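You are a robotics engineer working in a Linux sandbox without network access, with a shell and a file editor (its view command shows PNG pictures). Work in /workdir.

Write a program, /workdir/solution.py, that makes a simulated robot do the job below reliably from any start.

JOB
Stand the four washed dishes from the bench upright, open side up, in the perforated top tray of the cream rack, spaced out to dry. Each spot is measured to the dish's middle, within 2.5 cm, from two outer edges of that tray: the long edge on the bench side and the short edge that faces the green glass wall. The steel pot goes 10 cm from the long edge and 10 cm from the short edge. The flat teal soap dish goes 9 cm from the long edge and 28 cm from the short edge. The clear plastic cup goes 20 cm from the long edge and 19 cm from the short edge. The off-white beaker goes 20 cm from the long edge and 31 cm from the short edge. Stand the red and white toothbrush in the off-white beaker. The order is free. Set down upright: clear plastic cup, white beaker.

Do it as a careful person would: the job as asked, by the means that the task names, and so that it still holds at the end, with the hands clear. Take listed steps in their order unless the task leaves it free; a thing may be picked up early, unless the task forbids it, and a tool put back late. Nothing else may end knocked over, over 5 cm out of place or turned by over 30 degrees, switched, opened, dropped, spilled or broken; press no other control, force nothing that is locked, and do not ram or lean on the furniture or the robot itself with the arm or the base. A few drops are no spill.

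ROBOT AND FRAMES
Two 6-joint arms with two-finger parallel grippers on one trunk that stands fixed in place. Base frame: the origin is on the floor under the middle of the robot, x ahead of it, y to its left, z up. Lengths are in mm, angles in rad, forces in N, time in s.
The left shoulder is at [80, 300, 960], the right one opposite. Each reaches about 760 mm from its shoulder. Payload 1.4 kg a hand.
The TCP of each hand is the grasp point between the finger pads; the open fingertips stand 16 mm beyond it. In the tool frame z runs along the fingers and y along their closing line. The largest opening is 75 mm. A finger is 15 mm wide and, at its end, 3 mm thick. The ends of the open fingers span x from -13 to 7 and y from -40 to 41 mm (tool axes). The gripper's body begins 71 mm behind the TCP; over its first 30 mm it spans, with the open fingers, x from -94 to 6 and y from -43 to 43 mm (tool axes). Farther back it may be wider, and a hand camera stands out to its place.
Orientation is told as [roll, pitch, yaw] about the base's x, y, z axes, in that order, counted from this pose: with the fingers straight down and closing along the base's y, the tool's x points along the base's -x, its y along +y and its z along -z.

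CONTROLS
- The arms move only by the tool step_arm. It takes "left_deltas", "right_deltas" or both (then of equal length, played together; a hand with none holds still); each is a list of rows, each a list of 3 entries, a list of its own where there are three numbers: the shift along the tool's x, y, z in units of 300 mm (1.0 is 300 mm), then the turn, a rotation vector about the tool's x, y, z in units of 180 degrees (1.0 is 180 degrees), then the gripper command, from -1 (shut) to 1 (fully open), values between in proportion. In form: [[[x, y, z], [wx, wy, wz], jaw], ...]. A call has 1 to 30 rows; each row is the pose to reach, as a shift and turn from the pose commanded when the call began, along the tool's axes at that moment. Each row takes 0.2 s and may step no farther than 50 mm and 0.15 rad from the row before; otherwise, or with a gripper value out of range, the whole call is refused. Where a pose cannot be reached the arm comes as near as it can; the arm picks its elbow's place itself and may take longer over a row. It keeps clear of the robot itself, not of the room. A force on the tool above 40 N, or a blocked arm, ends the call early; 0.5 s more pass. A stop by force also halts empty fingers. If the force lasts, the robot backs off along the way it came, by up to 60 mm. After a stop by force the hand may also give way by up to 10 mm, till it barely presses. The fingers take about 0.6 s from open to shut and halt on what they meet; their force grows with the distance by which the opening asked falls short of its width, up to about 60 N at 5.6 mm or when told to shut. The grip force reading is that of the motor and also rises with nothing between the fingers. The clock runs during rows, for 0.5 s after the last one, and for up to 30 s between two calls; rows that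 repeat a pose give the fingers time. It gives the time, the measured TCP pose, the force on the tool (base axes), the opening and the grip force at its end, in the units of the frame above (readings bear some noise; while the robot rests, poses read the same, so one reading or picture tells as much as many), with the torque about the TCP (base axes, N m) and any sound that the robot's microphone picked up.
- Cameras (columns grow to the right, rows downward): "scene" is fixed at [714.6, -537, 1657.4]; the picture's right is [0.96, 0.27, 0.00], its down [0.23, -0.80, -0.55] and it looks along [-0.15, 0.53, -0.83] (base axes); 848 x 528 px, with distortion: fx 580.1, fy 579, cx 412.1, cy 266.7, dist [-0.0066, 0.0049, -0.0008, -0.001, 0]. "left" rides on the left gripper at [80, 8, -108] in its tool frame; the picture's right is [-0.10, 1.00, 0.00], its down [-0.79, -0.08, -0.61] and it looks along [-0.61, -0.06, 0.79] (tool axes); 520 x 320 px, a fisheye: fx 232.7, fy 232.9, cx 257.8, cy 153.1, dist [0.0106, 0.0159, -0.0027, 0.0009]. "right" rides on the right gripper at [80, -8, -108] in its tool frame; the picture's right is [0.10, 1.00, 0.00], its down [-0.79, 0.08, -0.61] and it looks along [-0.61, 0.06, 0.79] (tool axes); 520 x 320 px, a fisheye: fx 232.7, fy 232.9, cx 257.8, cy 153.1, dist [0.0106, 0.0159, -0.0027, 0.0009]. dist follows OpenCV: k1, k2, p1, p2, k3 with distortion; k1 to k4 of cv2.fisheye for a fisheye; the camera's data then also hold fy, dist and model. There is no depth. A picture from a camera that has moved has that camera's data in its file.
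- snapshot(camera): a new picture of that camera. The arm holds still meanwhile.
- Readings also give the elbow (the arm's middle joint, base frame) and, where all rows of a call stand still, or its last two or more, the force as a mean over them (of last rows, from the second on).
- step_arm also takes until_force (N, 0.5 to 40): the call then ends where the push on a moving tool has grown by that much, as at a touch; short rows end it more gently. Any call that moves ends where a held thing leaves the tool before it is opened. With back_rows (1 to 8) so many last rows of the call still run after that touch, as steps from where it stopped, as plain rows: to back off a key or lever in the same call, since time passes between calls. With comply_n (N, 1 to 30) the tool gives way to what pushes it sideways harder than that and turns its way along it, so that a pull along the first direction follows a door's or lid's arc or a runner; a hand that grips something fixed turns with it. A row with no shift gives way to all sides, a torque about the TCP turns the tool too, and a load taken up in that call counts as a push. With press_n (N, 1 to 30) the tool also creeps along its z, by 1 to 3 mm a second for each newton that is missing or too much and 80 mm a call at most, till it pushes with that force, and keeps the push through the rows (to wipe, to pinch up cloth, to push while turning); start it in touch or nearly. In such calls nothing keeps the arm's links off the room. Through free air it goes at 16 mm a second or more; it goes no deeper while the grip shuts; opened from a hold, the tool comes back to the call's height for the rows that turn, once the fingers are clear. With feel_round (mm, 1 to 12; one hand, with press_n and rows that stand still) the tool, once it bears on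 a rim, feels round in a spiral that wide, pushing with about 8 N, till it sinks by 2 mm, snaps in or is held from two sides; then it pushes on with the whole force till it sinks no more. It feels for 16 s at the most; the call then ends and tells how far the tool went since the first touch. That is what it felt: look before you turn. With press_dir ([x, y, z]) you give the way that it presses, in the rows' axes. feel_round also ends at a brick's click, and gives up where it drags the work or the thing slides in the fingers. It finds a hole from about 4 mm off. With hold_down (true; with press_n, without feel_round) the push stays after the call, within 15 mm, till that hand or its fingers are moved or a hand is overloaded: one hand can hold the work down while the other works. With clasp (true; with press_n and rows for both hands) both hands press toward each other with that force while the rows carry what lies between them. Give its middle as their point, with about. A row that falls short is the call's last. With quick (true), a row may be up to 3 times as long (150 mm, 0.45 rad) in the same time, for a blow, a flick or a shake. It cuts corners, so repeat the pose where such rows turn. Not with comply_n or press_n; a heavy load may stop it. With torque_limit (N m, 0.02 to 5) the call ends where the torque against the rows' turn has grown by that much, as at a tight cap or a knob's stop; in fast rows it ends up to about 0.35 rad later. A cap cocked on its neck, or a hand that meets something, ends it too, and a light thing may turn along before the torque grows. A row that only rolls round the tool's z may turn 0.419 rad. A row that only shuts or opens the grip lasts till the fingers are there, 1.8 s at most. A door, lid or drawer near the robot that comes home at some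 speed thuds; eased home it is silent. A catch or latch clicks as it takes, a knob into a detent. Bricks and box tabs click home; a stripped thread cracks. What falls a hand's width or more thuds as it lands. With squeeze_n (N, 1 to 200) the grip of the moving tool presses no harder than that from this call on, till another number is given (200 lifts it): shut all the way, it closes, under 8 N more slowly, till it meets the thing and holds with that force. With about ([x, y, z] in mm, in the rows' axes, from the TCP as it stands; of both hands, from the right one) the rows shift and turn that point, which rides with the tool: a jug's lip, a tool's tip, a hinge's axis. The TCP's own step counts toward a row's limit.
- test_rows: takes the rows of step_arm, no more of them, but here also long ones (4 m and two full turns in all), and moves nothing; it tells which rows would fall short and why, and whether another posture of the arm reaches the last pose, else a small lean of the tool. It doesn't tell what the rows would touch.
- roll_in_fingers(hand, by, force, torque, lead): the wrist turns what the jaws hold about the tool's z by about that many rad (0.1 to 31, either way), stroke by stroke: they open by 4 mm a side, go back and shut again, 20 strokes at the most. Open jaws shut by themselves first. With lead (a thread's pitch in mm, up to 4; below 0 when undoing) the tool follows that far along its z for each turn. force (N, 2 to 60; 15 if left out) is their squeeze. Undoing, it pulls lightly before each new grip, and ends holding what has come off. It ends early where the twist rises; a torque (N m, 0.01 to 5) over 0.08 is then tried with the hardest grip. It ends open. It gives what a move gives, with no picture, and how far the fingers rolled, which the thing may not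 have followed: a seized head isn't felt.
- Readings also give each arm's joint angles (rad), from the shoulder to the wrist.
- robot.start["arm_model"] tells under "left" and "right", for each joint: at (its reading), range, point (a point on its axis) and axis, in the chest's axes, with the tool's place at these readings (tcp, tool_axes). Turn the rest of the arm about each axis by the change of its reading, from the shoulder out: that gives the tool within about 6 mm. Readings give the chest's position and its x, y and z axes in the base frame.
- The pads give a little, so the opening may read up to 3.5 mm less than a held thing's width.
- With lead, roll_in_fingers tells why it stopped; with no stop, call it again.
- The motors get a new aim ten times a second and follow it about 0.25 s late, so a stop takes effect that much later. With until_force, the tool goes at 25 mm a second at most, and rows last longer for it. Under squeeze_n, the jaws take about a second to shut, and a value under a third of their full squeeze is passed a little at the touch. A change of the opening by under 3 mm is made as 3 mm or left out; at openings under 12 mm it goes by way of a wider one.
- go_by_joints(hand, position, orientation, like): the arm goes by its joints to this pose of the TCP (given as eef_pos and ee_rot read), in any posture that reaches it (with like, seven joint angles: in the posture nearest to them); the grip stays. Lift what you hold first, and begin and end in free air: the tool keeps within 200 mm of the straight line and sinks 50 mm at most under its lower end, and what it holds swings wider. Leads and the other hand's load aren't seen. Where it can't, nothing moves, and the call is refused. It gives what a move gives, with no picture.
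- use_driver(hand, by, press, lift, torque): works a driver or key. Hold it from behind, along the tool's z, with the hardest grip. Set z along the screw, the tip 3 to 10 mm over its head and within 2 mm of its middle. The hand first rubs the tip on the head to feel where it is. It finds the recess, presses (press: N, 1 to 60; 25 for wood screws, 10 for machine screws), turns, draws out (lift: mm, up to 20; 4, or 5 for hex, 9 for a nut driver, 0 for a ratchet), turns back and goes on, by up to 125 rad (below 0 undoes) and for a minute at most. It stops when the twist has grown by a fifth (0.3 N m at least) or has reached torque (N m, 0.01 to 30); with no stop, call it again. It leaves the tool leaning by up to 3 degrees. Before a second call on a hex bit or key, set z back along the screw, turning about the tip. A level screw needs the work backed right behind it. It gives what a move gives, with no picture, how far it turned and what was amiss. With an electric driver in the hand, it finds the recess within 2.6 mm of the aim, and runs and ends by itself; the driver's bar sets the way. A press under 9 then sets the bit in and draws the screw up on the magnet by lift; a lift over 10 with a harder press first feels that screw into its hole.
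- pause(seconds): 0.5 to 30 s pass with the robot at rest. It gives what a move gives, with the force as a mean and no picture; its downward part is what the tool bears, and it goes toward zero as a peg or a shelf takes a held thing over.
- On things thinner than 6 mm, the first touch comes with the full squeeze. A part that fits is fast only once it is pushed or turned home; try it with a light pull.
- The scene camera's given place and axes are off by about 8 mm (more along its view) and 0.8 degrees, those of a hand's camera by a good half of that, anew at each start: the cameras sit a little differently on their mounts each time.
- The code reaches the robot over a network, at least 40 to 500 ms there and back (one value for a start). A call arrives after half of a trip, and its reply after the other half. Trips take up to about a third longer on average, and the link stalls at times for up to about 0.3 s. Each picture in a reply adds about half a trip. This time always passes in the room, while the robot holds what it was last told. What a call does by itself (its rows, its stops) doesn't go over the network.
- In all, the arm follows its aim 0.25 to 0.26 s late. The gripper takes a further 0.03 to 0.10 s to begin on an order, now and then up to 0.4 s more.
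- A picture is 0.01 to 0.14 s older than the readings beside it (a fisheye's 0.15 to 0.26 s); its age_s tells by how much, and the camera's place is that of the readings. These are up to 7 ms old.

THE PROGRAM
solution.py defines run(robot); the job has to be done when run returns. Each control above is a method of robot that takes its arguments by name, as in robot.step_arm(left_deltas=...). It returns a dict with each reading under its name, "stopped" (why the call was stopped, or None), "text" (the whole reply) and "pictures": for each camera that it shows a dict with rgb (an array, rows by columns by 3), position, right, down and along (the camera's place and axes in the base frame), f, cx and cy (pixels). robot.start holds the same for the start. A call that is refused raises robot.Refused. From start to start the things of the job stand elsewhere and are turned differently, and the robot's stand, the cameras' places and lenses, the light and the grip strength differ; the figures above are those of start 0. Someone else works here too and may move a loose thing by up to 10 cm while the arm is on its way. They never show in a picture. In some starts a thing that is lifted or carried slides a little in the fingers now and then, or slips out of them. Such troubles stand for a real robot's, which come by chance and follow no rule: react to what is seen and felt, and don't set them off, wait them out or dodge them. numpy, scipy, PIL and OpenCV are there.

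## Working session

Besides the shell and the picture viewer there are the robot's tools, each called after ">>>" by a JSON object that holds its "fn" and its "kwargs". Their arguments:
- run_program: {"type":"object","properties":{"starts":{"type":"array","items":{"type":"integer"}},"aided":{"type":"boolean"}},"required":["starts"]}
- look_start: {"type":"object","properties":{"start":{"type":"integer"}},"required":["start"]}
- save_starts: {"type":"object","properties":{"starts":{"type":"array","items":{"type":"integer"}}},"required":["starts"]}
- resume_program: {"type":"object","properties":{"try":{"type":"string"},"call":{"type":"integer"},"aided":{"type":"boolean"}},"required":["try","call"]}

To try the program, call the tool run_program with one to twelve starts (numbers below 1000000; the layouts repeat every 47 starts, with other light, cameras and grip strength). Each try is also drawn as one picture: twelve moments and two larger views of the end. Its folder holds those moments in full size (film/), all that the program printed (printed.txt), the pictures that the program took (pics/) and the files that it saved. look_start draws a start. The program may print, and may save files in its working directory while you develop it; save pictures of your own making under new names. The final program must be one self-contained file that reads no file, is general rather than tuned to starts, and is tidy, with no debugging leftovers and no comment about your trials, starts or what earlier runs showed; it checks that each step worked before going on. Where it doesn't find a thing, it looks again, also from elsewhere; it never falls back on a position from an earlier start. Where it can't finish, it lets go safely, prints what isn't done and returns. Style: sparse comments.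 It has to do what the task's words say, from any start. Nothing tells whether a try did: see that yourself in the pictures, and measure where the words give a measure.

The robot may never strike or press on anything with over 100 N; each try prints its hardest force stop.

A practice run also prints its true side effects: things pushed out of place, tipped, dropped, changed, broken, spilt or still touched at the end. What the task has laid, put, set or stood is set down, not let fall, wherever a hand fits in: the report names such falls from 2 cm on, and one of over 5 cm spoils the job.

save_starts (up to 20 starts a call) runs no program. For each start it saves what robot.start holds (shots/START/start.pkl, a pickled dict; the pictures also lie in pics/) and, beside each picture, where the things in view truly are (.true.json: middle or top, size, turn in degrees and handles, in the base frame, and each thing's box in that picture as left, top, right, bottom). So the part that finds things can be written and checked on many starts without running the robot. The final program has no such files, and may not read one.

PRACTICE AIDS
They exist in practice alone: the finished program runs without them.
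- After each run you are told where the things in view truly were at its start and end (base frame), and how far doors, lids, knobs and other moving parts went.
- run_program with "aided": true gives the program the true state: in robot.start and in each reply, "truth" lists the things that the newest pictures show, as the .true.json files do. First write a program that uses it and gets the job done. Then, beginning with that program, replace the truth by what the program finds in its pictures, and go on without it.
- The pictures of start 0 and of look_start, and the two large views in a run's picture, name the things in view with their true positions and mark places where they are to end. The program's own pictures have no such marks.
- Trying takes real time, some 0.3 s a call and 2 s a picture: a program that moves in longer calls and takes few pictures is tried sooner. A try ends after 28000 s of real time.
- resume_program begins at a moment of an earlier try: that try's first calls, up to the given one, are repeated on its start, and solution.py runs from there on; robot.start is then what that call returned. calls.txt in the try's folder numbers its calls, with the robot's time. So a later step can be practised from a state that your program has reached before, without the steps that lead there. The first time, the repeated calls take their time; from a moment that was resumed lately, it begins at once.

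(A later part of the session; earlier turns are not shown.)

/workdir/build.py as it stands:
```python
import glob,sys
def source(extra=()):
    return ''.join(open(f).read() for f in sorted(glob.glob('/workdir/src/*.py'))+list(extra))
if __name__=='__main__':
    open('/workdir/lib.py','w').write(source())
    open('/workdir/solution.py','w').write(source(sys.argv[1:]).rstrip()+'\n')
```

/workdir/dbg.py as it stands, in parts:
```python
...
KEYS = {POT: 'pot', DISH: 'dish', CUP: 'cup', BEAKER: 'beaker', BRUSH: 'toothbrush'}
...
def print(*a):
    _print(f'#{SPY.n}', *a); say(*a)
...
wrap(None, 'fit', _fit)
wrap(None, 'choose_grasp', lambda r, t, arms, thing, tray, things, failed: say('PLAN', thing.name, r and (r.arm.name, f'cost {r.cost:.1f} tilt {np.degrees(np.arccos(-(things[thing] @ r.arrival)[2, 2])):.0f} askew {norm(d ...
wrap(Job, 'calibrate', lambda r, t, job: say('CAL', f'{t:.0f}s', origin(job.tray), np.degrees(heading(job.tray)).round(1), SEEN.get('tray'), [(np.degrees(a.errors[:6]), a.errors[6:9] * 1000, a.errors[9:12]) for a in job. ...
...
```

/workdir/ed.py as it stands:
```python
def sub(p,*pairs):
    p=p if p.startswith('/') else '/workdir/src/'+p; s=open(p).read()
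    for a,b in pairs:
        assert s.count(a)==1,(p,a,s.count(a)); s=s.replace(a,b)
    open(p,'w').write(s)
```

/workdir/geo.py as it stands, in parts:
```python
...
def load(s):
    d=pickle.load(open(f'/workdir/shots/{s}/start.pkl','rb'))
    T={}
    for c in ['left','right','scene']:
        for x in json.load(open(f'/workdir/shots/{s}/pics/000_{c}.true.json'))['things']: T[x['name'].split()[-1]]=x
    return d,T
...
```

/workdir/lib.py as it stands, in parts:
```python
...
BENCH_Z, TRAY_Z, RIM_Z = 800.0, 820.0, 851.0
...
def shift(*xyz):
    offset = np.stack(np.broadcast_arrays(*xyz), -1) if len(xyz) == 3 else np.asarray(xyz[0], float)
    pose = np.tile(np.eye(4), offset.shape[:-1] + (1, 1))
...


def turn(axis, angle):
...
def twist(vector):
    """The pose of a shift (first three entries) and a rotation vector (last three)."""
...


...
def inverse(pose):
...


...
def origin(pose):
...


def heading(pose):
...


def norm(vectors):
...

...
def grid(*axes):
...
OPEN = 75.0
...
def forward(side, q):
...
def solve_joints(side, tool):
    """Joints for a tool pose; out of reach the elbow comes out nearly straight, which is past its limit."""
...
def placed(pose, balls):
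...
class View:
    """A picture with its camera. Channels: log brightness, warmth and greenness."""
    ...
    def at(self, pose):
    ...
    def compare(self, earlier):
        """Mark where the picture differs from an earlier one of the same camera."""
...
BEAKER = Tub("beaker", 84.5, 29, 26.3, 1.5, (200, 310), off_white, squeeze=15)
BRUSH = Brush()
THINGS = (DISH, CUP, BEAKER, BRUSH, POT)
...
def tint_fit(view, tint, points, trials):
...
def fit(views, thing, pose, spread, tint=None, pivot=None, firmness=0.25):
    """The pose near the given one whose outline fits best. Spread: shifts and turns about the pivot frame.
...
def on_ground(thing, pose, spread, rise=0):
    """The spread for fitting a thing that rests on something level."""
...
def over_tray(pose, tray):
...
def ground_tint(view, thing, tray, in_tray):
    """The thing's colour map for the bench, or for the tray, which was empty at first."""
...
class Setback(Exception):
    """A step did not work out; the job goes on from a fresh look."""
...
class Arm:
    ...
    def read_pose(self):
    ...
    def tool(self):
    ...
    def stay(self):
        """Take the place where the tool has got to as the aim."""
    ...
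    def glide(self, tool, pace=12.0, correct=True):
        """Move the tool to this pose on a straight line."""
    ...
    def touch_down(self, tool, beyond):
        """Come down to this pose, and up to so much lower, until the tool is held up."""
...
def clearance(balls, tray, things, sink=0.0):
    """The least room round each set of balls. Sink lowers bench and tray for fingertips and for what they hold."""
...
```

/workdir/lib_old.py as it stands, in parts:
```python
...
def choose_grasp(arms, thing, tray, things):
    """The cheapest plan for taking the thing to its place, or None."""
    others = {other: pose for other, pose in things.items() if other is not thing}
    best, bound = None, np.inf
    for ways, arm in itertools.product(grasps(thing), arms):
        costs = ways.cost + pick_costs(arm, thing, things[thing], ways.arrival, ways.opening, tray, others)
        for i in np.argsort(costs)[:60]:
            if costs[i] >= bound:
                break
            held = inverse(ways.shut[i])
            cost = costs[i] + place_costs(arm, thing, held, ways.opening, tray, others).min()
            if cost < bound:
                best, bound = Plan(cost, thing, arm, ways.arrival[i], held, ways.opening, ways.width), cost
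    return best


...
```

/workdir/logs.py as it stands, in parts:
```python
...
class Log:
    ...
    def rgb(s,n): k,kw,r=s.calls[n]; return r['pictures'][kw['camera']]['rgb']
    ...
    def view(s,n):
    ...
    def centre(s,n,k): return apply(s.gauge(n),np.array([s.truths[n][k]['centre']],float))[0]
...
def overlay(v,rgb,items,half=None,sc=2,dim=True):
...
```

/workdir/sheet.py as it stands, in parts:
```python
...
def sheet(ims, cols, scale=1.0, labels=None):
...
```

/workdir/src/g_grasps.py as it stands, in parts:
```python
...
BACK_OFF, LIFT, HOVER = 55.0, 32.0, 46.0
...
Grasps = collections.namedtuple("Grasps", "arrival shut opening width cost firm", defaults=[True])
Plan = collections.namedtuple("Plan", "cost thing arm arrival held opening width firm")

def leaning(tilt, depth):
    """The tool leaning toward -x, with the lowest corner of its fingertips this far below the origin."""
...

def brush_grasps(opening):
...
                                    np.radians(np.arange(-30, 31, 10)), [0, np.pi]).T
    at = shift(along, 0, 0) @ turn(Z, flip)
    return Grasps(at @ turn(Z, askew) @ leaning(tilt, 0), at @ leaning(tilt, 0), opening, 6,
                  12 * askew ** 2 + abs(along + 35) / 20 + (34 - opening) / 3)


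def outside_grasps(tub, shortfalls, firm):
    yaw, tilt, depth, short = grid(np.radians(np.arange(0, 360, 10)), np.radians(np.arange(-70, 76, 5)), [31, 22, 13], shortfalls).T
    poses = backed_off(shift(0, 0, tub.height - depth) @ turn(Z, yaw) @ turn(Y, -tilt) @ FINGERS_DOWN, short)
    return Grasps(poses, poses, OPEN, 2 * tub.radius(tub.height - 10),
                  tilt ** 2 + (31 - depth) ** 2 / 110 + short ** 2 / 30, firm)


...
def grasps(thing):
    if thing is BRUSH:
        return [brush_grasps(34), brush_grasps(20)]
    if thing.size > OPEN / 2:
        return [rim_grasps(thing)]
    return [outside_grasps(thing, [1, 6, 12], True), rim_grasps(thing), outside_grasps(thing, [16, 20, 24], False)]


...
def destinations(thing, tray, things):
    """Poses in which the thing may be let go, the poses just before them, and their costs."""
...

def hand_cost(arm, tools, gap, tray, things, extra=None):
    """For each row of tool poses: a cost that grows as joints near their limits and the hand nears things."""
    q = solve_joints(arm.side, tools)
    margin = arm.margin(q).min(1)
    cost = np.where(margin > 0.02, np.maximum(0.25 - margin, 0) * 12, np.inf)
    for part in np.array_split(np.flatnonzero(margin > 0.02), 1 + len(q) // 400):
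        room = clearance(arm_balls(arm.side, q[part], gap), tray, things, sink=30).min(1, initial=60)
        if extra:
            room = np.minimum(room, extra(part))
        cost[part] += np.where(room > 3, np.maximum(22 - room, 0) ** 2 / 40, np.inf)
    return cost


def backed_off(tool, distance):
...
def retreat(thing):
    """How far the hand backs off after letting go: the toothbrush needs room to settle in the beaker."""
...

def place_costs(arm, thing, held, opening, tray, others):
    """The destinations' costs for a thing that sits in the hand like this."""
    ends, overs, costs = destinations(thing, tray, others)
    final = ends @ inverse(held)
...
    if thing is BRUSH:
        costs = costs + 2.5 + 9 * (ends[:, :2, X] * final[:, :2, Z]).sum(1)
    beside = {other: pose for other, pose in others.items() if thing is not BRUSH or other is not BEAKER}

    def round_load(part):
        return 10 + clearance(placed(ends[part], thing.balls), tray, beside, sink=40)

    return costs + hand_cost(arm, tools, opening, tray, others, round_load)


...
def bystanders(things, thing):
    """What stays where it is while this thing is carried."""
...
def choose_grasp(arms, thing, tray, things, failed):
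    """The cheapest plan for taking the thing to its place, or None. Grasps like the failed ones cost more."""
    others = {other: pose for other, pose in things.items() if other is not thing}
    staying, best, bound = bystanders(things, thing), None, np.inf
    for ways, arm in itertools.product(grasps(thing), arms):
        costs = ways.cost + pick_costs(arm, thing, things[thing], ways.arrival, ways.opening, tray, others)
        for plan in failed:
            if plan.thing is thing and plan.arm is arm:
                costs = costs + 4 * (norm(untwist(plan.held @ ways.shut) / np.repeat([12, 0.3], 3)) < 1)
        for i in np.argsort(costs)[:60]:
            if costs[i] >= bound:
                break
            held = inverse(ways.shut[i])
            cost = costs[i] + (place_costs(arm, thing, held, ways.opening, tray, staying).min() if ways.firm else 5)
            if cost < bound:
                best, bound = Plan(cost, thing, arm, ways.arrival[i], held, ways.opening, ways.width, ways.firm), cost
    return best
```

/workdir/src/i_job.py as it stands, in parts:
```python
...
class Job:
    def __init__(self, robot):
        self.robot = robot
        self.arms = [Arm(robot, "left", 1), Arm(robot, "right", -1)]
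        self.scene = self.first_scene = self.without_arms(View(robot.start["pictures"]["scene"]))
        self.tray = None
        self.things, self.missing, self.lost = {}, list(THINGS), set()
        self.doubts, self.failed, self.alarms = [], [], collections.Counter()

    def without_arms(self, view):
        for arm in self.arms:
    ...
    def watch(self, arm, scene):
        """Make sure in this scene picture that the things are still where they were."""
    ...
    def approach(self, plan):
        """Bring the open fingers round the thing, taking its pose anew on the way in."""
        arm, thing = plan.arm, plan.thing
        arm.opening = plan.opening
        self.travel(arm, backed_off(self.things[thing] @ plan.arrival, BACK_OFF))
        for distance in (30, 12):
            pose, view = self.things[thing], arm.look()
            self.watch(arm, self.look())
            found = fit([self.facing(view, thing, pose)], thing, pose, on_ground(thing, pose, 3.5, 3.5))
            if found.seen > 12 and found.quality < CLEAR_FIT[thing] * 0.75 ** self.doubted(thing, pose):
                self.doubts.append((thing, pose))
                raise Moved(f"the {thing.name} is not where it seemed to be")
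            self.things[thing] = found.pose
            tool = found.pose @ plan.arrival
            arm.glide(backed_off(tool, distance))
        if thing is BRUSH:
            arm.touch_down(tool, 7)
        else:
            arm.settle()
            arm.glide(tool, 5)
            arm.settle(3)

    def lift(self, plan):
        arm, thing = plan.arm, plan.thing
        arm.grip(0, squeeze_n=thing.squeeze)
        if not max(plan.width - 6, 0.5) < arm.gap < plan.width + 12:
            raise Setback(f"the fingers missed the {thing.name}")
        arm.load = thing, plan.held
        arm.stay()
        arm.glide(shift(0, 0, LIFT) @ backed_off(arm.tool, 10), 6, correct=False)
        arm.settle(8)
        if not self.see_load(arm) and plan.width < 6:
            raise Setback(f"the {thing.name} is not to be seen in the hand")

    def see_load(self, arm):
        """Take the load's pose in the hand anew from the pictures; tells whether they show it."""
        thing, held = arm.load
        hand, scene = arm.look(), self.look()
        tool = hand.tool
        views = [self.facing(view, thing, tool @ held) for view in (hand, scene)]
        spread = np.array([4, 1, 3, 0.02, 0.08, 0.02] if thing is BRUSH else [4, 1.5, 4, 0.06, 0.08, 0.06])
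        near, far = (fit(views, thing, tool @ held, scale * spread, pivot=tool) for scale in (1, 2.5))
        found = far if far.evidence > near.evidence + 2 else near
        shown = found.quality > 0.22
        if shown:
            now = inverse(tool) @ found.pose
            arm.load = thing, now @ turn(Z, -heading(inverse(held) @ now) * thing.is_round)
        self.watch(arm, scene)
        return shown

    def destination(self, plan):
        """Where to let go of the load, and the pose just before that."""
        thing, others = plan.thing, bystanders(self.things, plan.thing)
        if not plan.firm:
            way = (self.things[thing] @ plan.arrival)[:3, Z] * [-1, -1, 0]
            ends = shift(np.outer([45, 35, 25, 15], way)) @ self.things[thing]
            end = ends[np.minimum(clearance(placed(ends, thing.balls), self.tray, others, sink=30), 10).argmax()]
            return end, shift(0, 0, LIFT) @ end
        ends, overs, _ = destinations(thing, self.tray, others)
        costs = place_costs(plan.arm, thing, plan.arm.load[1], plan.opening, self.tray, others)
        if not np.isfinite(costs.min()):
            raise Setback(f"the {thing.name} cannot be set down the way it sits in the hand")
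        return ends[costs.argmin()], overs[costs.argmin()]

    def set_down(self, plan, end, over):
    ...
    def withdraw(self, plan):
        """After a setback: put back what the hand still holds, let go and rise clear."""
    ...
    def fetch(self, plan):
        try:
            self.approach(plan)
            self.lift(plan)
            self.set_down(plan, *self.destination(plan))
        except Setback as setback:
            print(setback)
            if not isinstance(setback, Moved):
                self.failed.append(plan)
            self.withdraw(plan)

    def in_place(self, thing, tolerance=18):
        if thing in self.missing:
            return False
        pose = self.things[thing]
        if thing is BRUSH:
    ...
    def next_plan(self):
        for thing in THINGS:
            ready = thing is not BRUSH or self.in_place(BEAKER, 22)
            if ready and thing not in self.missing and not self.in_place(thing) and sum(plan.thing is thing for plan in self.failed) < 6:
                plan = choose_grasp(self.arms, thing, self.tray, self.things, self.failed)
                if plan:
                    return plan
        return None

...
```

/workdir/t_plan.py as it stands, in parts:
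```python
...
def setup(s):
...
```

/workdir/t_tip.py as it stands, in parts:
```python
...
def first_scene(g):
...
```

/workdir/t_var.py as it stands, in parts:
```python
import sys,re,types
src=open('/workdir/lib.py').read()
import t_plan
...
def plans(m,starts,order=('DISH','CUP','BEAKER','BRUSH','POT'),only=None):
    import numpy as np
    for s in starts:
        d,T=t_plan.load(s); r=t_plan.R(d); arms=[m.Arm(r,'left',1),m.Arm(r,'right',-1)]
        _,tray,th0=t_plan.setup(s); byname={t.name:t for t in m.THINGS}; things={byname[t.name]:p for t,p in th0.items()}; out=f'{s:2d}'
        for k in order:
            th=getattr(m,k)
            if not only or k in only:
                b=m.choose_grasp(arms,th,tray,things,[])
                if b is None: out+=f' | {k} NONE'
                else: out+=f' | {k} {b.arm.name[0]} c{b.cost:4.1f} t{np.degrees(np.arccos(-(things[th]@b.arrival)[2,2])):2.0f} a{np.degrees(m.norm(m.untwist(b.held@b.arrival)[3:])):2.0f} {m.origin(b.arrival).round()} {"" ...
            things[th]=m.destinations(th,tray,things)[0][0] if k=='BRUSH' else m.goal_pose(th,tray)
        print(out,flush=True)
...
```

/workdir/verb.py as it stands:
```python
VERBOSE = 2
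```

```bash
cd /workdir && grep -h "fit 2 toothbrush" runs/01[345]*/dbg.txt | awk '{print $6}' | sort -n | head -12 | tr '\n' ' '; for k in "soap dish" "clear cup" "beaker" "steel pot"; do echo; echo $k; grep -h "fit 2 $k" runs/01[345]*/dbg.txt | sed 's/.* q \([0-9.]*\) .*/\1/' | sort -n | head -14 | tr '\n' ' '; done; echo; sed -n 120,135p runs/015_start1574/calls.txt | cut -c1-120
python3 - <<'EOF'
from ed import sub
sub('g_grasps.py',
('''def brush_grasps(opening):
    along, tilt, askew, flip = grid([-70, -50, -35, -15, 10], np.radians(np.arange(-50, 51, 5)),
                                    np.radians(np.arange(-30, 31, 10)), [0, np.pi]).T
''','''def brush_grasps(opening):
    along, tilt, askew, flip = grid([-78, -70, -50, -35, -15, 10], np.radians(np.arange(-50, 51, 2.5)),
                                    np.radians(np.arange(-30, 31, 10)), [0, np.pi]).T
'''),
('''12 * askew ** 2 + abs(along + 35) / 20 + (34 - opening) / 3)
''','''12 * askew ** 2 + abs(along + 35) / 20 + 2 * (along < -70) + (34 - opening) / 3)


def brush_presses():
    """The shut fingertips, leaning sideways for their longest reach, just over the toothbrush."""
    along, yaw, lean = grid([-72, -50, 10, 60], np.radians(np.arange(0, 360, 10)), np.radians([-54, -45, -35, 35, 45, 54])).T
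    poses = shift(along, 0, BRUSH.height + 4) @ turn(Z, yaw) @ turn(X, lean) @ leaning(0, 0)
    return Grasps(poses, poses, 0, 0, 8 + 6 * np.cos(yaw) ** 2 + abs(along + 50) / 20, False)
'''),
("return [brush_grasps(34), brush_grasps(20)]","return [brush_grasps(34), brush_grasps(20), brush_presses()]"),
('''def hand_cost(''','''def nearer(pose, tool):
    """Destinations for a thing that is only drawn toward the tool that leans over it."""
    way, distances = tool[:3, Z] * [-1, -1, 0], np.array([55, 40, 25])
    poses = shift(np.outer(distances, way / (norm(way) + 0.01))) @ pose
    return poses, shift(0, 0, LIFT) @ poses, 16 - distances / 5


def hand_cost('''),
('''def place_costs(arm, thing, held, opening, tray, others):
    """The destinations' costs for a thing that sits in the hand like this."""
    ends, overs, costs = destinations(thing, tray, others)
    final = ends @ inverse(held)
    tools = np.stack([final, overs @ inverse(held), backed_off(final, 25), backed_off(final, retreat(thing))], 1)
    if thing is BRUSH:
        costs = costs + 2.5 + 9 * (ends[:, :2, X] * final[:, :2, Z]).sum(1)
    beside = {other: pose for other, pose in others.items() if thing is not BRUSH or other is not BEAKER}

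    def round_load(part):
        return 10 + clearance(placed(ends[part], thing.balls), tray, beside, sink=40)

    return costs + hand_cost(arm, tools, opening, tray, others, round_load)
''','''def best_place(plan, held, tray, things):
    """The cheapest destination for a thing that sits in the hand like this: its cost and its two poses."""
    thing, grip = plan.thing, inverse(held)
    others = beside = bystanders(things, thing)
    ends, overs, costs = destinations(thing, tray, others) if plan.firm else nearer(things[thing], things[thing] @ grip)
    final = ends @ grip
    tools = np.stack([final, overs @ grip, backed_off(final, 25), backed_off(final, retreat(thing))], 1)
    if thing is BRUSH and plan.firm:
        costs = costs + 2.5 + 9 * (ends[:, :2, X] * final[:, :2, Z]).sum(1)
        beside = {other: pose for other, pose in others.items() if other is not BEAKER}

    def round_load(part):
        return 10 + clearance(placed(ends[part], thing.balls), tray, beside, sink=40)

    costs = costs + hand_cost(plan.arm, tools, plan.opening, tray, others, round_load)
    return costs.min(), ends[costs.argmin()], overs[costs.argmin()]
'''),
('''    staying, best, bound = bystanders(things, thing), None, np.inf
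''','''    best, bound = None, np.inf
'''),
('''            held = inverse(ways.shut[i])
            cost = costs[i] + (place_costs(arm, thing, held, ways.opening, tray, staying).min() if ways.firm else 5)
            if cost < bound:
                best, bound = Plan(cost, thing, arm, ways.arrival[i], held, ways.opening, ways.width, ways.firm), cost
''','''            plan = Plan(thing, arm, ways.arrival[i], inverse(ways.shut[i]), ways.opening, ways.width, ways.firm)
            cost = costs[i] + best_place(plan, plan.held, tray, things)[0]
            if cost < bound:
                best, bound = plan, cost
'''),
('"cost thing arm arrival','"thing arm arrival'))
sub('i_job.py',
('''        thing, others = plan.thing, bystanders(self.things, plan.thing)
        if not plan.firm:
            way = (self.things[thing] @ plan.arrival)[:3, Z] * [-1, -1, 0]
            ends = shift(np.outer([45, 35, 25, 15], way)) @ self.things[thing]
            end = ends[np.minimum(clearance(placed(ends, thing.balls), self.tray, others, sink=30), 10).argmax()]
            return end, shift(0, 0, LIFT) @ end
        ends, overs, _ = destinations(thing, self.tray, others)
        costs = place_costs(plan.arm, thing, plan.arm.load[1], plan.opening, self.tray, others)
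        if not np.isfinite(costs.min()):
            raise Setback(f"the {thing.name} cannot be set down the way it sits in the hand")
        return ends[costs.argmin()], overs[costs.argmin()]
''','''        cost, end, over = best_place(plan, plan.arm.load[1], self.tray, self.things)
        if not np.isfinite(cost):
            raise Setback(f"the {plan.thing.name} cannot be set down the way it sits in the hand")
        return end, over

    def drag(self, plan):
        """Draw the thing nearer under the fingertips."""
        arm, start = plan.arm, self.things[plan.thing]
        end = self.things[plan.thing] = best_place(plan, plan.held, self.tray, self.things)[1]
        arm.glide(shift(0, 0, -6) @ arm.tool, 4, correct=False)
        arm.glide(end @ inverse(start) @ forward(arm.side, arm.aim), 6, correct=False)
        arm.stay()
        arm.glide(shift(0, 0, LIFT) @ arm.tool)
'''),
('''            arm.touch_down(tool, 7)
''','''            arm.touch_down(tool, 7 if plan.firm else 14)
'''),
('''            self.lift(plan)
            self.set_down(plan, *self.destination(plan))
''','''            if plan.opening:
                self.lift(plan)
                self.set_down(plan, *self.destination(plan))
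            else:
                self.drag(plan)
'''))
s=open('/workdir/dbg.py').read()
s=s.replace("""f'cost {r.cost:.1f} tilt""","""f'firm {r.firm} open {r.opening} place {best_place(r, r.held, tray, things)[0]:.1f} tilt""")
open('/workdir/dbg.py','w').write(s)
for f in ('t_plan.py','t_var.py'):
    s=open('/workdir/'+f).read(); s=s.replace("{b.cost:4.1f}","{best_place(b,b.held,tray,things)[0]:4.1f}" if f=='t_plan.py' else "{m.best_place(b,b.held,tray,things)[0]:4.1f}"); open('/workdir/'+f,'w').write(s)
EOF
python3 build.py; cat > t_reach4.py <<'EOF'
from t_reach import *
C=pickle.load(open('/tmp/far.pkl','rb')); N={t.name:t for t in THINGS}; S={}; t=time.time()
for r,s,tray,th in C[::2]:
    if s not in S: S[s]=setup(s)[0]
    things={N[k]:v for k,v in th.items()}; out=f'{r:.0f} {s:2d}'
    for k in range(4):
        b=choose_grasp(S[s],BRUSH,tray,things,[])
        if b is None: out+=' NONE'; break
        c,end,_=best_place(b,b.held,tray,things); tool=things[BRUSH]@b.arrival
        out+=f' | {b.arm.name[0]} {"firm" if b.firm else "drag"} {b.arrival[0,3]:.0f} t{np.degrees(np.arccos(-tool[2,2])):.0f} p{c:.0f}'
        if b.firm: break
        out+=f' {(origin(end)-origin(things[BRUSH]))[:2].round()}'; things[BRUSH]=end
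    print(out)
print(time.time()-t)
EOF
python3 t_reach4.py
```

```text
0.32 0.32 0.34 0.34 0.35 0.35 0.35 0.37 0.38 0.38 0.41 0.41 
soap dish
0.45 0.46 0.48 0.48 0.48 0.48 0.50 0.50 0.50 0.51 0.51 0.51 0.51 0.52 
clear cup
0.36 0.36 0.37 0.37 0.37 0.38 0.39 0.39 0.39 0.39 0.39 0.40 0.40 0.40 
beaker
0.30 0.31 0.32 0.33 0.34 0.35 0.35 0.35 0.35 0.36 0.36 0.36 0.37 0.37 
steel pot
0.34 0.36 0.37 0.37 0.38 0.39 0.39 0.39 0.39 0.41 0.41 0.41 0.41 0.41 
120 211.0 s step_arm
121 215.5 s step_arm
122 215.7 s snapshot
123 222.1 s step_arm
124 224.2 s step_arm
125 224.4 s snapshot
126 224.7 s snapshot
127 226.3 s step_arm
128 227.8 s step_arm
129 229.4 s step_arm
130 232.9 s step_arm
131 233.2 s snapshot
132 239.0 s step_arm
133 240.5 s step_arm
134 240.7 s snapshot
135 241.0 s snapshot
699 31 | l firm -83 t43 p6
700  4 | r firm -83 t43 p4
705 28 | l drag -59 t35 p5 [-51.  18.] | l firm -54 t32 p5
705 16 | r drag -59 t35 p5 [-51. -18.] | r firm -54 t32 p4
707 22 | l firm -40 t48 p5
708 23 | r firm -40 t48 p4
708 21 | r firm -84 t45 p4
710  4 | r firm -40 t48 p4
711 11 | l firm -83 t38 p4
712 35 | r firm -40 t48 p4
714  4 | r drag -59 t35 p5 [-53.  -9.] | r firm -55 t35 p4
715  3 | r firm -83 t43 p4
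715 15 | r firm -83 t43 p4
717 26 | r firm -83 t43 p5
719 38 | r firm -84 t45 p4
719 18 | r drag -59 t35 p5 [-53.  -9.] | r firm -74 t32 p4
719 16 | r firm -84 t45 p4
721 29 | r drag -59 t35 p5 [-51. -18.] | r firm -55 t38 p4
722  5 | r drag -59 t35 p7 [-53.  -9.] | r firm -55 t40 p4
722 20 | r firm -84 t45 p4
723  9 | r drag -59 t35 p5 [-53.  -9.] | r firm -75 t35 p4
724  3 | r firm -84 t45 p4
724 13 | r drag -59 t45 p5 [-42. -35.] | r firm -75 t35 p4
727 31 | l firm -84 t45 p6
729 28 | l drag -60 t45 p5 [-47.  27.] | l firm -75 t40 p5
729 17 | l drag -3 t54 p8 [-39.   7.] | l firm -75 t35 p4
731 26 | l drag -60 t45 p5 [-47.  27.] | l firm -74 t32 p5
733 26 | l drag -60 t45 p5 [-47.  27.] | r firm -75 t40 p5
734 43 | l drag -61 t45 p5 [-53.   9.] | l firm -75 t35 p5
735 32 | l drag -61 t45 p6 [-51.  19.] | l firm -75 t38 p5
735  2 | l drag -61 t45 p5 [-51.  19.] | l firm -75 t38 p5
738 12 | l drag -60 t45 p5 [-47.  27.] | l firm -75 t40 p5
739 24 | r firm -84 t45 p6
741 44 | r drag -61 t45 p6 [-53.  -9.] | r firm -75 t40 p5
743 20 | r drag -61 t45 p5 [-51. -19.] | r firm -75 t40 p4
744 15 | r drag -61 t45 p5 [-53.  -9.] | r firm -75 t40 p4
746 12 | l drag -61 t45 p5 [-51.  19.] | l firm -75 t40 p5
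749 13 | r drag -61 t45 p5 [-51. -19.] | r firm -75 t40 p4
752 11 | r drag -61 t45 p12 [-24.  -4.] | r firm -83 t43 p5
754 29 | l drag -61 t45 p5 [-53.   9.] | l firm -75 t40 p5
755 24 | r drag -61 t45 p13 [-23.  -8.] | r firm -83 t43 p5
760 11 | l drag -62 t54 p12 [-21.  12.] | l drag -60 t45 p13 [-21.  12.] | l firm -83 t38 p4
764 11 | l drag -62 t54 p14 [-21.  12.] | l drag -60 t45 p15 [-21.  12.] | l firm -82 t40 p4
24.1071138381958
```

```bash
cd /workdir && python3 - <<'EOF'
from ed import sub
sub('i_job.py',
('''        if not self.see_load(arm) and plan.width < 6:
            raise Setback(f"the {thing.name} is not to be seen in the hand")

    def see_load(self, arm):
        """Take the load's pose in the hand anew from the pictures; tells whether they show it."""
''','''        self.see_load(arm)

    def see_load(self, arm):
        """Take the load's pose in the hand anew from the pictures."""
'''),
('''        shown = found.quality > 0.22
        if shown:
            now = inverse(tool) @ found.pose
            arm.load = thing, now @ turn(Z, -heading(inverse(held) @ now) * thing.is_round)
        self.watch(arm, scene)
        return shown
''','''        if found.quality > 0.22:
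            now = inverse(tool) @ found.pose
            arm.load = thing, now @ turn(Z, -heading(inverse(held) @ now) * thing.is_round)
        elif self.strict:
            raise Setback(f"the {thing.name} does not sit in the hand as it should")
        self.watch(arm, scene)
'''),
('''        try:
            self.approach(plan)
''','''        self.strict = self.failures(plan.thing) < 3
        try:
            self.approach(plan)
'''),
('''                self.failed.append(plan)
            self.withdraw(plan)
''','''                self.failed.append(plan)
            self.strict = False
            self.withdraw(plan)

    def failures(self, thing):
        return sum(plan.thing is thing for plan in self.failed)
'''),
("sum(plan.thing is thing for plan in self.failed) < 6:","self.failures(thing) < 7:"),
('''        self.doubts, self.failed, self.alarms = [], [], collections.Counter()
''','''        self.doubts, self.failed, self.alarms = [], [], collections.Counter()
        self.strict = True
'''),
('''        arm.glide(shift(0, 0, LIFT) @ arm.tool)
''','''        arm.glide(shift(0, 0, LIFT) @ arm.tool)
        self.failed.append(plan)
'''))
EOF
cat > resume.py <<'EOF'

# ================= RESUME (dev only): RES = (run, call) comes from res_cfg.py
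def _resumed_init(job, robot):
    L = pickle.load(open(f'/workdir/runs/{RES[0]}/log.pkl', 'rb'))
    now = robot.start; robot.start = L['start']; _plain_init(job, robot)
    log = [e for e in L['log'] if e[0] <= RES[1]]
    job.tray = L['tray']; names = {v: k for k, v in KEYS.items()}
    job.things = {names[k]: p for k, p in L['state'][max(n for n in L['state'] if n <= RES[1])].items()}; job.missing = []
    first = None
    for n, k, kw, r in log:
        if k == 'snapshot' and kw['camera'] == 'scene' and first is None and n > 20:
            first = True; job.scene = View(L['start']['pictures']['scene']).at(L['scene'])
            job.first_scene = job.without_arms(View(r['pictures']['scene']).at(L['scene'])); job.scene = job.first_scene
        if k == 'step_arm':
            for arm, e in zip(job.arms, L['errors']):
                arm.errors = e
                if arm.name + '_deltas' in kw:
                    a, b, jaw = kw[arm.name + '_deltas'][-1]; arm.reading = r; arm.opening = (jaw + 1) * OPEN / 2
                    arm.command = solve_joints(arm.side, arm.read_pose() if r['stopped'] else forward(arm.side, arm.command) @ twist(np.r_[np.array(a) * 300, np.array(b) * np.pi]))
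                    arm.stay(); arm.sag = arm.command - arm.read_aim
    job.calibrate = lambda: None
_plain_init = Job.__init__
Job.__init__ = _resumed_init
EOF
cat > res_cfg.py <<'EOF'

RES = ('015_start1574', 131)
ROUNDS = 3
THINGS_ALL = THINGS
EOF
python3 build.py verb.py dbg.py res_cfg.py resume.py
```

```text
(no output)
```

>>> {"fn": "resume_program", "kwargs": {"try": "015_start1574", "call": 131, "aided": true}}

```text
start 1574: the program ran to its end; ended at 361 s after 86 calls; force stops 0; side effects: none; picture: runs/016_start1574/film.png
truly, at the start (base frame, mm): steel pot middle [678.0, -310.0, 826.0], turned -90.0 degrees; top rack tray top [390.0, -100.0, 820.0], turned -90.0 degrees; soap dish middle [642.0, 242.0, 808.0], turned -90.0 degrees; clear dosing cup middle [647.0, -160.0, 835.0], turned -90.0 degrees; white beaker middle [595.0, 66.0, 843.0], turned 180.0 degrees; old toothbrush middle [665.0, -97.0, 805.0], turned -90.0 degrees; yellow bench drawer middle [754.0, -397.0, 669.0], slid to 0.0 (shut 0.0, open 330.0); green bench drawer middle [754.0, 150.0, 669.0], slid to 0.0 (shut 0.0, open 330.0)
truly, at the end (base frame, mm): steel pot middle [425.0, -188.0, 846.0], turned -45.0 degrees; top rack tray top [390.0, -100.0, 820.0], turned -90.0 degrees; soap dish middle [433.0, -13.0, 828.0], turned -90.0 degrees; clear dosing cup middle [324.0, -101.0, 855.0], turned -93.0 degrees; white beaker middle [325.0, 20.0, 863.0], turned 180.0 degrees; old toothbrush middle [309.0, 32.0, 904.0], turned -143.0 degrees
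truly, parts that move: yellow bench drawer slides from 0 (shut) to 330 (open) mm: 0 at the start, 0 to 0 on the way, 0 at the end; green bench drawer slides from 0 (shut) to 330 (open) mm: 0 at the start, 0 to 0 on the way, 0 at the end
#86 Everything is in place.
#86 time 199 cpu 19
```

```bash
cd /workdir && sed -n '1,48p' runs/016_start1574/dbg.txt | sed 's/.*\((.toothbrush[^)]*)\).*/SURVEY \1/' | cut -c1-200
```

```text
#1 unchanged 0.65 [0.0, 0.0, 0.0]
SURVEY ('toothbrush', [344.0, 26.0, -20.0], 'err [-0.6 -0.5  0. ] tilt 90/90')
#1 PLAN toothbrush ('right', 'firm False open 0 place 5.3 tilt 35 askew 0', [-59.0, -2.0, 28.0])
#2    send 12 miss [-4.8  2.7 -2.5] F [-9.2, -1.1, -2.0] gap 0.0
#3    send 6 miss [0.3 1.8 1.2] F [-11.4, -3.3, -0.8] gap 0.0
#5 fit 1 toothbrush q 0.51 seen 15 ev 6.1 moved [2.5 1.5 2.4 0.  0.  0.2] err [1.9 1.  2.4] tilt 90/90
#6    send 3 miss [1.2 2.5 0.9] F [4.3, 1.8, -0.2] gap 0.0
#8 fit 1 toothbrush q 0.50 seen 15 ev 5.9 moved [ 0.5 -1.9  1.4  0.   0.  -0.2] err [ 2.4 -0.9  3.8] tilt 90/90
#9    send 2 miss [ 0.4 -0.6 -1.2] F [-5.7, -1.8, -0.2] gap 0.0
#10    send 1 miss [ 0.7  0.  -0.9] F [-14.2, -3.7, 1.2] gap 0.0
#11    send 3 miss [ 2.1 -0.8 -5.3] F [1.6, 0.0, 1.1] gap 0.0
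#12    send 1 miss [ 3.4 -1.  -1.9] F [6.7, 1.7, 1.2] gap 0.0
#13    send 1 miss [ 4.2 -0.7  1.5] F [5.7, 2.2, 1.8] gap 0.0
#14    send 1 miss [5.6 1.2 4.1] F [-3.2, -1.2, 3.1] gap 0.0
#15    send 1 miss [3.2 0.8 0.3] F [-9.8, -2.6, 2.2] gap 0.0
#15 down [ 8.8  2.  -6. ]
#16    send 2 miss [5.6 0.5 5. ] F [6.0, 1.6, 1.7] gap 0.0
#17    send 12 miss [-0.9 -2.1 -4.4] F [6.9, 1.6, -1.9] gap 0.0
#18    send 3 miss [-1.1 -1.2 -2.4] F [-0.2, 0.3, -3.2] gap 0.0
#19    send 17 miss [ 2.9 -1.8  3. ] F [3.5, -1.6, 2.4] gap 0.0
#20 locate toothbrush  stayed 0.17 True
SURVEY ('toothbrush', [318.0, 25.0, -20.0], 'err [-0.8  0.   0. ] tilt 90/90')
#20 PLAN toothbrush ('right', 'firm True open 34 place 4.6 tilt 40 askew 0', [-75.0, 0.0, 17.0])
#21    send 12 miss [-5.7 -0.6  0.1] F [-8.1, -2.3, -1.7] gap 33.9
#22    send 6 miss [ 1.   1.5 -1.4] F [-10.3, -5.1, -0.5] gap 33.9
#24 fit 1 toothbrush q 0.39 seen 15 ev 4.1 moved [ 1.5  0.2  3.6  0.   0.  -0.6] err [0.8 0.2 3.6] tilt 90/90
#25    send 3 miss [ 1.6 -0.7 -0.2] F [-13.9, -5.8, 0.4] gap 33.9
#27 fit 1 toothbrush q 0.39 seen 15 ev 4.0 moved [ 0.7 -2.6  0.2  0.   0.   0.2] err [ 1.4 -2.4  3.8] tilt 90/90
#28    send 2 miss [-0.1 -0.2 -1.8] F [-12.2, -4.3, -0.1] gap 33.9
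#29    send 2 miss [ 0.6  0.7 -1.2] F [-11.9, -3.3, 0.2] gap 33.9
#30    send 3 miss [-0.6 -2.1 -4.4] F [3.6, 2.4, 3.1] gap 33.9
#31    send 1 miss [-0.9 -1.7 -1.1] F [6.7, 3.6, 4.7] gap 33.9
#32    send 1 miss [-0.7 -1.9  2.3] F [-0.2, 0.4, 3.3] gap 33.9
#33    send 1 miss [ 0.3 -0.4 -0. ] F [-9.6, -3.3, 2.4] gap 33.9
#33 down [-0.4 -2.3 -4.6]
#34    send 1 miss [0.8 0.3 0.2] F [-0.7, -0.3, 1.7] gap 12.9
#34 grip 0 gap 12.9 F 25.2 miss [0.8 0.3 0.2]
#35    send 11 miss [-0.  -0.7 -4.9] F [9.4, 4.6, -1.8] gap 12.9
#37 fit 2 toothbrush q 0.47 seen 13 ev 4.8 moved [ 0.2 -3.8  1.8 -0.4 -2.5 -2. ] err [0.4 1.8 2. ] tilt 89/88
#37 fit 2 toothbrush q 0.56 seen 13 ev 6.1 moved [ -7.6  -7.4 -14.2  -1.6   9.3  -2.6] err [ -6.6  -1.7 -14. ] tilt 89/80
#38    send 19 miss [ 0.8 -0.7  2.3] F [3.7, 1.8, -0.4] gap 12.9
#39    send 9 miss [-0.2 -0.5  0.8] F [4.5, 1.6, 1.4] gap 12.9
#41 fit 2 toothbrush q 0.47 seen 13 ev 4.8 moved [ 1.9  0.3 -1.4 -0.   0.8  0.2] err [ 0.5  1.  -2.2] tilt 7/7
#41 fit 2 toothbrush q 0.47 seen 13 ev 4.8 moved [ 2.2  0.2 -1.4 -0.   0.8  0.2] err [ 0.4  0.9 -2.5] tilt 7/7
#42    send 1 miss [-0.8  0.2  0.7] F [-2.5, -0.8, -2.8] gap 12.9
#43    send 8 miss [-1.1  1.7  3.6] F [-1.4, 1.3, 1.6] gap 12.9
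#44    send 5 miss [ 0.8 -0.9 -0.4] F [-0.3, 0.6, 1.7] gap 12.9
#45    send 2 miss [-0.  -1.4 -0.2] F [0.0, 0.4, 2.1] gap 12.9
```

```bash
cd /workdir && python3 - <<'EOF'
from ed import sub
s=open('/workdir/src/g_grasps.py').read()
a=s.index('def brush_presses'); b=s.index('def outside_grasps')
s=s[:a]+'''def brush_hooks():
    """The shut fingertips on the toothbrush's neck, to pull it by its head. They lean sideways to reach far."""
    yaw, lean, side = grid(np.radians(np.arange(-40, 41, 10)), np.radians([30, 38, 46, 54]), [-np.pi / 2, np.pi / 2]).T
    first, last = (shift(-52, 0, BRUSH.height + 4) @ turn(Z, yaw) @ turn(Y, -angle) @ turn(Z, side) @ leaning(0, 0)
                   for angle in (lean, np.radians(25)))
    return Grasps(first, last, 0, 0, 7 + 6 * yaw ** 2 + lean, False)


'''+s[b:]
s=s.replace('brush_presses()','brush_hooks()').replace("np.array([55, 40, 25])","np.array([65, 50, 35, 20])").replace("16 - distances / 5","17 - distances / 5")
open('/workdir/src/g_grasps.py','w').write(s)
sub('i_job.py',('''        arm, start = plan.arm, self.things[plan.thing]
        end = self.things[plan.thing] = best_place(plan, plan.held, self.tray, self.things)[1]
        arm.glide(shift(0, 0, -6) @ arm.tool, 4, correct=False)
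        arm.glide(end @ inverse(start) @ forward(arm.side, arm.aim), 6, correct=False)
''','''        arm, thing = plan.arm, plan.thing
        sink = arm.tool[Z, 3] - 7 - (self.things[thing] @ plan.arrival)[Z, 3]
        self.things[thing] = best_place(plan, plan.held, self.tray, self.things)[1]
        arm.glide(shift(0, 0, -7) @ arm.tool, 4, correct=False)
        arm.glide(shift(0, 0, sink) @ self.things[thing] @ inverse(plan.held), 6, correct=False)
'''))
EOF
python3 build.py; python3 t_reach4.py | grep -E "drag|NONE"; python3 t_plan.py '[6,17,24,11]' dish,cup,beaker,toothbrush,pot;  sed -i 's/ROUNDS = 3/ROUNDS = 2/' res_cfg.py; python3 build.py verb.py dbg.py res_cfg.py resume.py
```

```text
705 28 | l drag -62 t38 p4 [-63.  11.] | l firm -40 t35 p4
705 16 | r drag -62 t38 p4 [-63. -11.] | r firm -40 t35 p4
714  4 | r drag -62 t38 p4 [-63. -11.] | r firm -55 t35 p4
719 18 | r drag -62 t38 p4 [-63. -11.] | r firm -55 t35 p4
721 29 | r drag -62 t38 p4 [-60. -22.] | r firm -55 t35 p4
722  5 | r drag -62 t38 p4 [-60. -22.] | r firm -55 t35 p4
723  9 | r drag -62 t38 p4 [-60. -22.] | r firm -55 t35 p4
724 13 | r drag -62 t38 p4 [-60. -22.] | r firm -55 t38 p4
727 31 | l drag -62 t38 p4 [-60.  22.] | l firm -40 t40 p5
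729 28 | r drag -61 t38 p5 [-55. -32.] | r firm -55 t40 p5
729 17 | l drag -63 t46 p5 [-60.  22.] | l firm -55 t35 p4
731 26 | l drag -62 t38 p4 [-63.  11.] | l firm -74 t32 p5
733 26 | r drag -62 t38 p5 [-63. -11.] | r firm -55 t40 p4
734 43 | l drag -62 t38 p4 [-63.  11.] | l firm -74 t32 p5
735 32 | l drag -62 t38 p5 [-63.  11.] | l firm -75 t35 p5
735  2 | l drag -64 t46 p4 [-63.  11.] | l firm -75 t35 p5
738 12 | r drag -62 t46 p6 [-55. -32.] | r firm -55 t40 p5
741 44 | r drag -64 t46 p6 [-63. -11.] | r firm -75 t38 p4
743 20 | r drag -64 t46 p7 [-63. -11.] | r firm -75 t35 p4
744 15 NONE
746 12 NONE
749 13 NONE
752 11 NONE
754 29 NONE
755 24 NONE
760 11 NONE
764 11 NONE
 6 [440. -50.] | dish l c 0.0 t22 a 0   5 d-6 |  cup r c 0.1 t60 a 0  59 d22 | aker l c 0.0 t65 a 0  57 d19 | rush r c 4.5 t40 a 0 -75 d-7 |  pot r c 0.0 t40 a 0   2 d11 1.7s
17 [440.   0.] | dish l c 0.0 t39 a20   5 d-3 |  cup r c 0.0 t50 a 0   0 d-3 | aker l c 0.0 t65 a 0  57 d22 | rush r c 4.7 t43 a10 -75 d-7 |  pot r c 0.0 t50 a 0   2 d13 1.4s
24 [440.   0.] | dish l c 0.0 t31 a10   5 d-5 |  cup r c 0.0 t50 a 0   0 d-3 | aker l c 9.0 t75 a 0  57 d 8! | rush r c 4.7 t43 a10 -75 d-7 |  pot r c 0.0 t50 a 0   2 d13 1.5s
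11 [440. -50.] | dish l c 0.0 t39 a20   5 d-3 |  cup r c 0.1 t60 a 0  59 d22 | aker l c 0.0 t35 a 0  57 d30 | rush r c 4.5 t40 a 0 -75 d-7 |  pot r c 0.0 t40 a 0   2 d11 1.9s
```

>>> {"fn": "resume_program", "kwargs": {"try": "015_start1574", "call": 131, "aided": true}}

```text
start 1574: the program ran to its end; ended at 323 s after 58 calls; force stops 0; side effects: none; picture: runs/017_start1574/film.png
truly, at the start (base frame, mm): steel pot middle [678.0, -310.0, 826.0], turned -90.0 degrees; top rack tray top [390.0, -100.0, 820.0], turned -90.0 degrees; soap dish middle [642.0, 242.0, 808.0], turned -90.0 degrees; clear dosing cup middle [647.0, -160.0, 835.0], turned -90.0 degrees; white beaker middle [595.0, 66.0, 843.0], turned 180.0 degrees; old toothbrush middle [665.0, -97.0, 805.0], turned -90.0 degrees; yellow bench drawer middle [754.0, -397.0, 669.0], slid to 0.0 (shut 0.0, open 330.0); green bench drawer middle [754.0, 150.0, 669.0], slid to 0.0 (shut 0.0, open 330.0)
truly, at the end (base frame, mm): steel pot middle [678.0, -310.0, 826.0], turned -90.0 degrees; top rack tray top [390.0, -100.0, 820.0], turned -90.0 degrees; soap dish middle [433.0, -13.0, 828.0], turned -90.0 degrees; clear dosing cup middle [324.0, -101.0, 855.0], turned -93.0 degrees; white beaker middle [328.0, 17.0, 863.0], turned 180.0 degrees; old toothbrush middle [337.0, -5.0, 902.0], turned 82.0 degrees
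truly, parts that move: yellow bench drawer slides from 0 (shut) to 330 (open) mm: 0 at the start, 0 to 0 on the way, 0 at the end; green bench drawer slides from 0 (shut) to 330 (open) mm: 0 at the start, 0 to 0 on the way, 0 at the end
#58 Not in place: steel pot
#58 time 138 cpu 12
```

```bash
cd /workdir && sed -n '1,24p' runs/017_start1574/dbg.txt | sed 's/.*\((.toothbrush[^)]*)\).*/SURVEY \1/' | cut -c1-200 | grep -v fit; python3 - <<'EOF'
from ed import sub
sub('g_grasps.py',('''    yaw, lean, side = grid(np.radians(np.arange(-40, 41, 10)), np.radians([30, 38, 46, 54]), [-np.pi / 2, np.pi / 2]).T
''','''    yaw, lean, rise, side = np.radians(grid(np.arange(-40, 41, 10), [30, 38, 46, 54], [0, 9, 18], [-90, 90])).T
'''),("(lean, np.radians(25))","(lean, lean - rise)"))
EOF
python3 build.py; python3 t_reach4.py | grep -E "drag|NONE" | tail -14
```

```text
#1 unchanged 0.65 [0.0, 0.0, 0.0]
SURVEY ('toothbrush', [344.0, 26.0, -20.0], 'err [-0.5 -0.5  0. ] tilt 90/90')
#1 PLAN toothbrush ('right', 'firm False open 0 place 4.2 tilt 38 askew 13', [-62.0, -2.0, 27.0])
#2    send 12 miss [-4.5  1.5 -2.1] F [-9.1, -0.4, -1.2] gap 0.0
#3    send 6 miss [-0.5  1.7 -0.3] F [-9.5, -3.4, -0.8] gap 0.0
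#6    send 3 miss [1.7 1.4 0.5] F [-9.4, -2.6, -0.6] gap 0.0
#9    send 2 miss [ 0.6 -0.8 -1.2] F [-9.0, -2.9, 0.4] gap 0.0
#10    send 2 miss [ 0.3  0.1 -0.4] F [-15.3, -4.3, 1.4] gap 0.0
#11    send 3 miss [-0.9 -1.3 -2.6] F [-4.4, -1.4, 0.8] gap 0.0
#12    send 1 miss [-0.8 -1.3 -1.7] F [0.7, 0.0, 1.2] gap 0.0
#13    send 1 miss [-0.7 -1.  -0.9] F [-5.9, -1.3, 1.9] gap 0.0
#14    send 1 miss [ 0.9 -0.9  2.5] F [-2.4, -0.4, 2.7] gap 0.0
#15    send 1 miss [ 2.1 -0.   6.2] F [1.2, 0.7, 3.2] gap 0.0
#16    send 1 miss [ 0.3  0.4 -0.1] F [-8.7, -2.8, 1.3] gap 0.0
#16 down [ 2.4  0.4 -7.8]
#17    send 2 miss [3.3 0.9 6.6] F [2.9, 2.0, 1.9] gap 0.0
#18    send 14 miss [7.4 1.9 7. ] F [-4.4, -1.9, 0.1] gap 0.0
#19    send 4 miss [ 0.4  0.7 -1.2] F [-6.1, -2.2, -3.1] gap 0.0
#20    send 16 miss [-0.8 -1.5  2. ] F [0.2, 0.0, 0.9] gap 0.0
SURVEY ('toothbrush', [294.0, 20.0, -20.0], 'err [-1.2 -0.7  0. ] tilt 90/90')
#21 PLAN toothbrush ('right', 'firm True open 34 place 3.7 tilt 40 askew 0', [-55.0, 0.0, 17.0])
#22    send 12 miss [-2.7  4.7 -0.4] F [-10.3, -2.2, -2.5] gap 33.9
734 43 | l drag -62 t38 p4 [-63.  11.] | l firm -74 t32 p5
735 32 | l drag -62 t38 p5 [-63.  11.] | l firm -55 t40 p5
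735  2 | l drag -63 t46 p4 [-60.  22.] | l firm -75 t35 p5
738 12 | l drag -63 t46 p4 [-60.  22.] | l firm -55 t40 p5
741 44 | r drag -64 t46 p4 [-63. -11.] | r firm -75 t38 p4
743 20 | r drag -63 t46 p4 [-60. -22.] | r firm -75 t38 p4
744 15 | r drag -64 t46 p4 [-63. -11.] | r firm -75 t38 p4
746 12 | l drag -63 t46 p4 [-60.  22.] | l firm -75 t38 p5
749 13 | l drag -63 t46 p4 [-60.  22.] | r firm -75 t40 p4
752 11 | r drag -64 t46 p6 [-63. -11.] | r firm -55 t40 p4
754 29 | l drag -63 t46 p4 [-60.  22.] | l firm -75 t38 p5
755 24 | r drag -64 t46 p8 [-63. -11.] | r firm -55 t43 p4
760 11 | l drag -64 t54 p5 [-55.  32.] | l firm -83 t35 p4
764 11 | r drag -64 t54 p7 [-55. -32.] | r firm -75 t40 p4
```

```bash
cd /workdir; cat > t_tip2.py <<'EOF'
from t_tip import *
ims=[];lab=[]
for run,n,k in [('013_start148',140,'beaker'),('011_start60',183,'beaker')]:
    g=Log(run); v=g.view(n); th=KEY[k]; v.compare(first_scene(g)); c=g.centre(n,k); print(g.truths[n][k])
    ins=over_tray(shift(c),g.tray); tint=ground_tint(v,th,g.tray,False); tint2=ground_tint(v,th,g.tray,True)
    res=[]
    for rest in th.tipped:
        p=shift(c[0],c[1],TRAY_Z if ins else BENCH_Z)@rest; f=fit([v],th,p,on_ground(th,p,3)); res.append((f.quality,f.evidence,f.seen,tint_fit(v,tint,th.body,f.pose[None])[0],tint_fit(v,v.changed,th.body,f.pose[None])[0],np.degrees(np.arctan2(f.pose[1,2],f.pose[0,2])),f.pose))
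    res.sort(key=lambda r:-r[0])
    for r in res[:4]: print(np.round(r[:-1],2))
    for img in (g.rgb(n),np.dstack([(255*(tint2 if ins else tint)).astype(np.uint8)]*3),np.dstack([(255*v.changed).astype(np.uint8)]*3)):
        ims.append(overlay(v,img,[(th,res[0][-1])],(55,50),3,dim=False)); lab.append(run)
cv2.imwrite('v/a.png',sheet(ims,3,labels=lab))
EOF
python3 t_tip2.py
```

```text
{'name': 'white beaker', 'centre': [669.0, 47.0, 829.0], 'size': [62.0, 60.0, 85.0], 'yaw': 68.0, 'tilt': 87, 'foot_top_z': [784.0, 874.0]}
[  0.37   6.83  29.     0.46   1.   -23.77]
[  0.35   6.39  30.     0.44   1.   -16.6 ]
[  0.35   6.25  30.     0.4    1.   165.3 ]
[  0.34   5.95  29.     0.47   1.   156.82]
{'name': 'white beaker', 'centre': [347.0, 58.0, 849.0], 'size': [62.0, 60.0, 85.0], 'yaw': 143.0, 'tilt': 87, 'foot_top_z': [813.0, 884.0]}
[   0.39    7.52   30.      0.33    1.   -125.01]
[   0.37    7.13   30.      0.31    1.   -129.52]
[ 0.33  5.81 30.    0.36  0.99 48.16]
[   0.3     4.92   30.      0.29    1.   -138.43]
```

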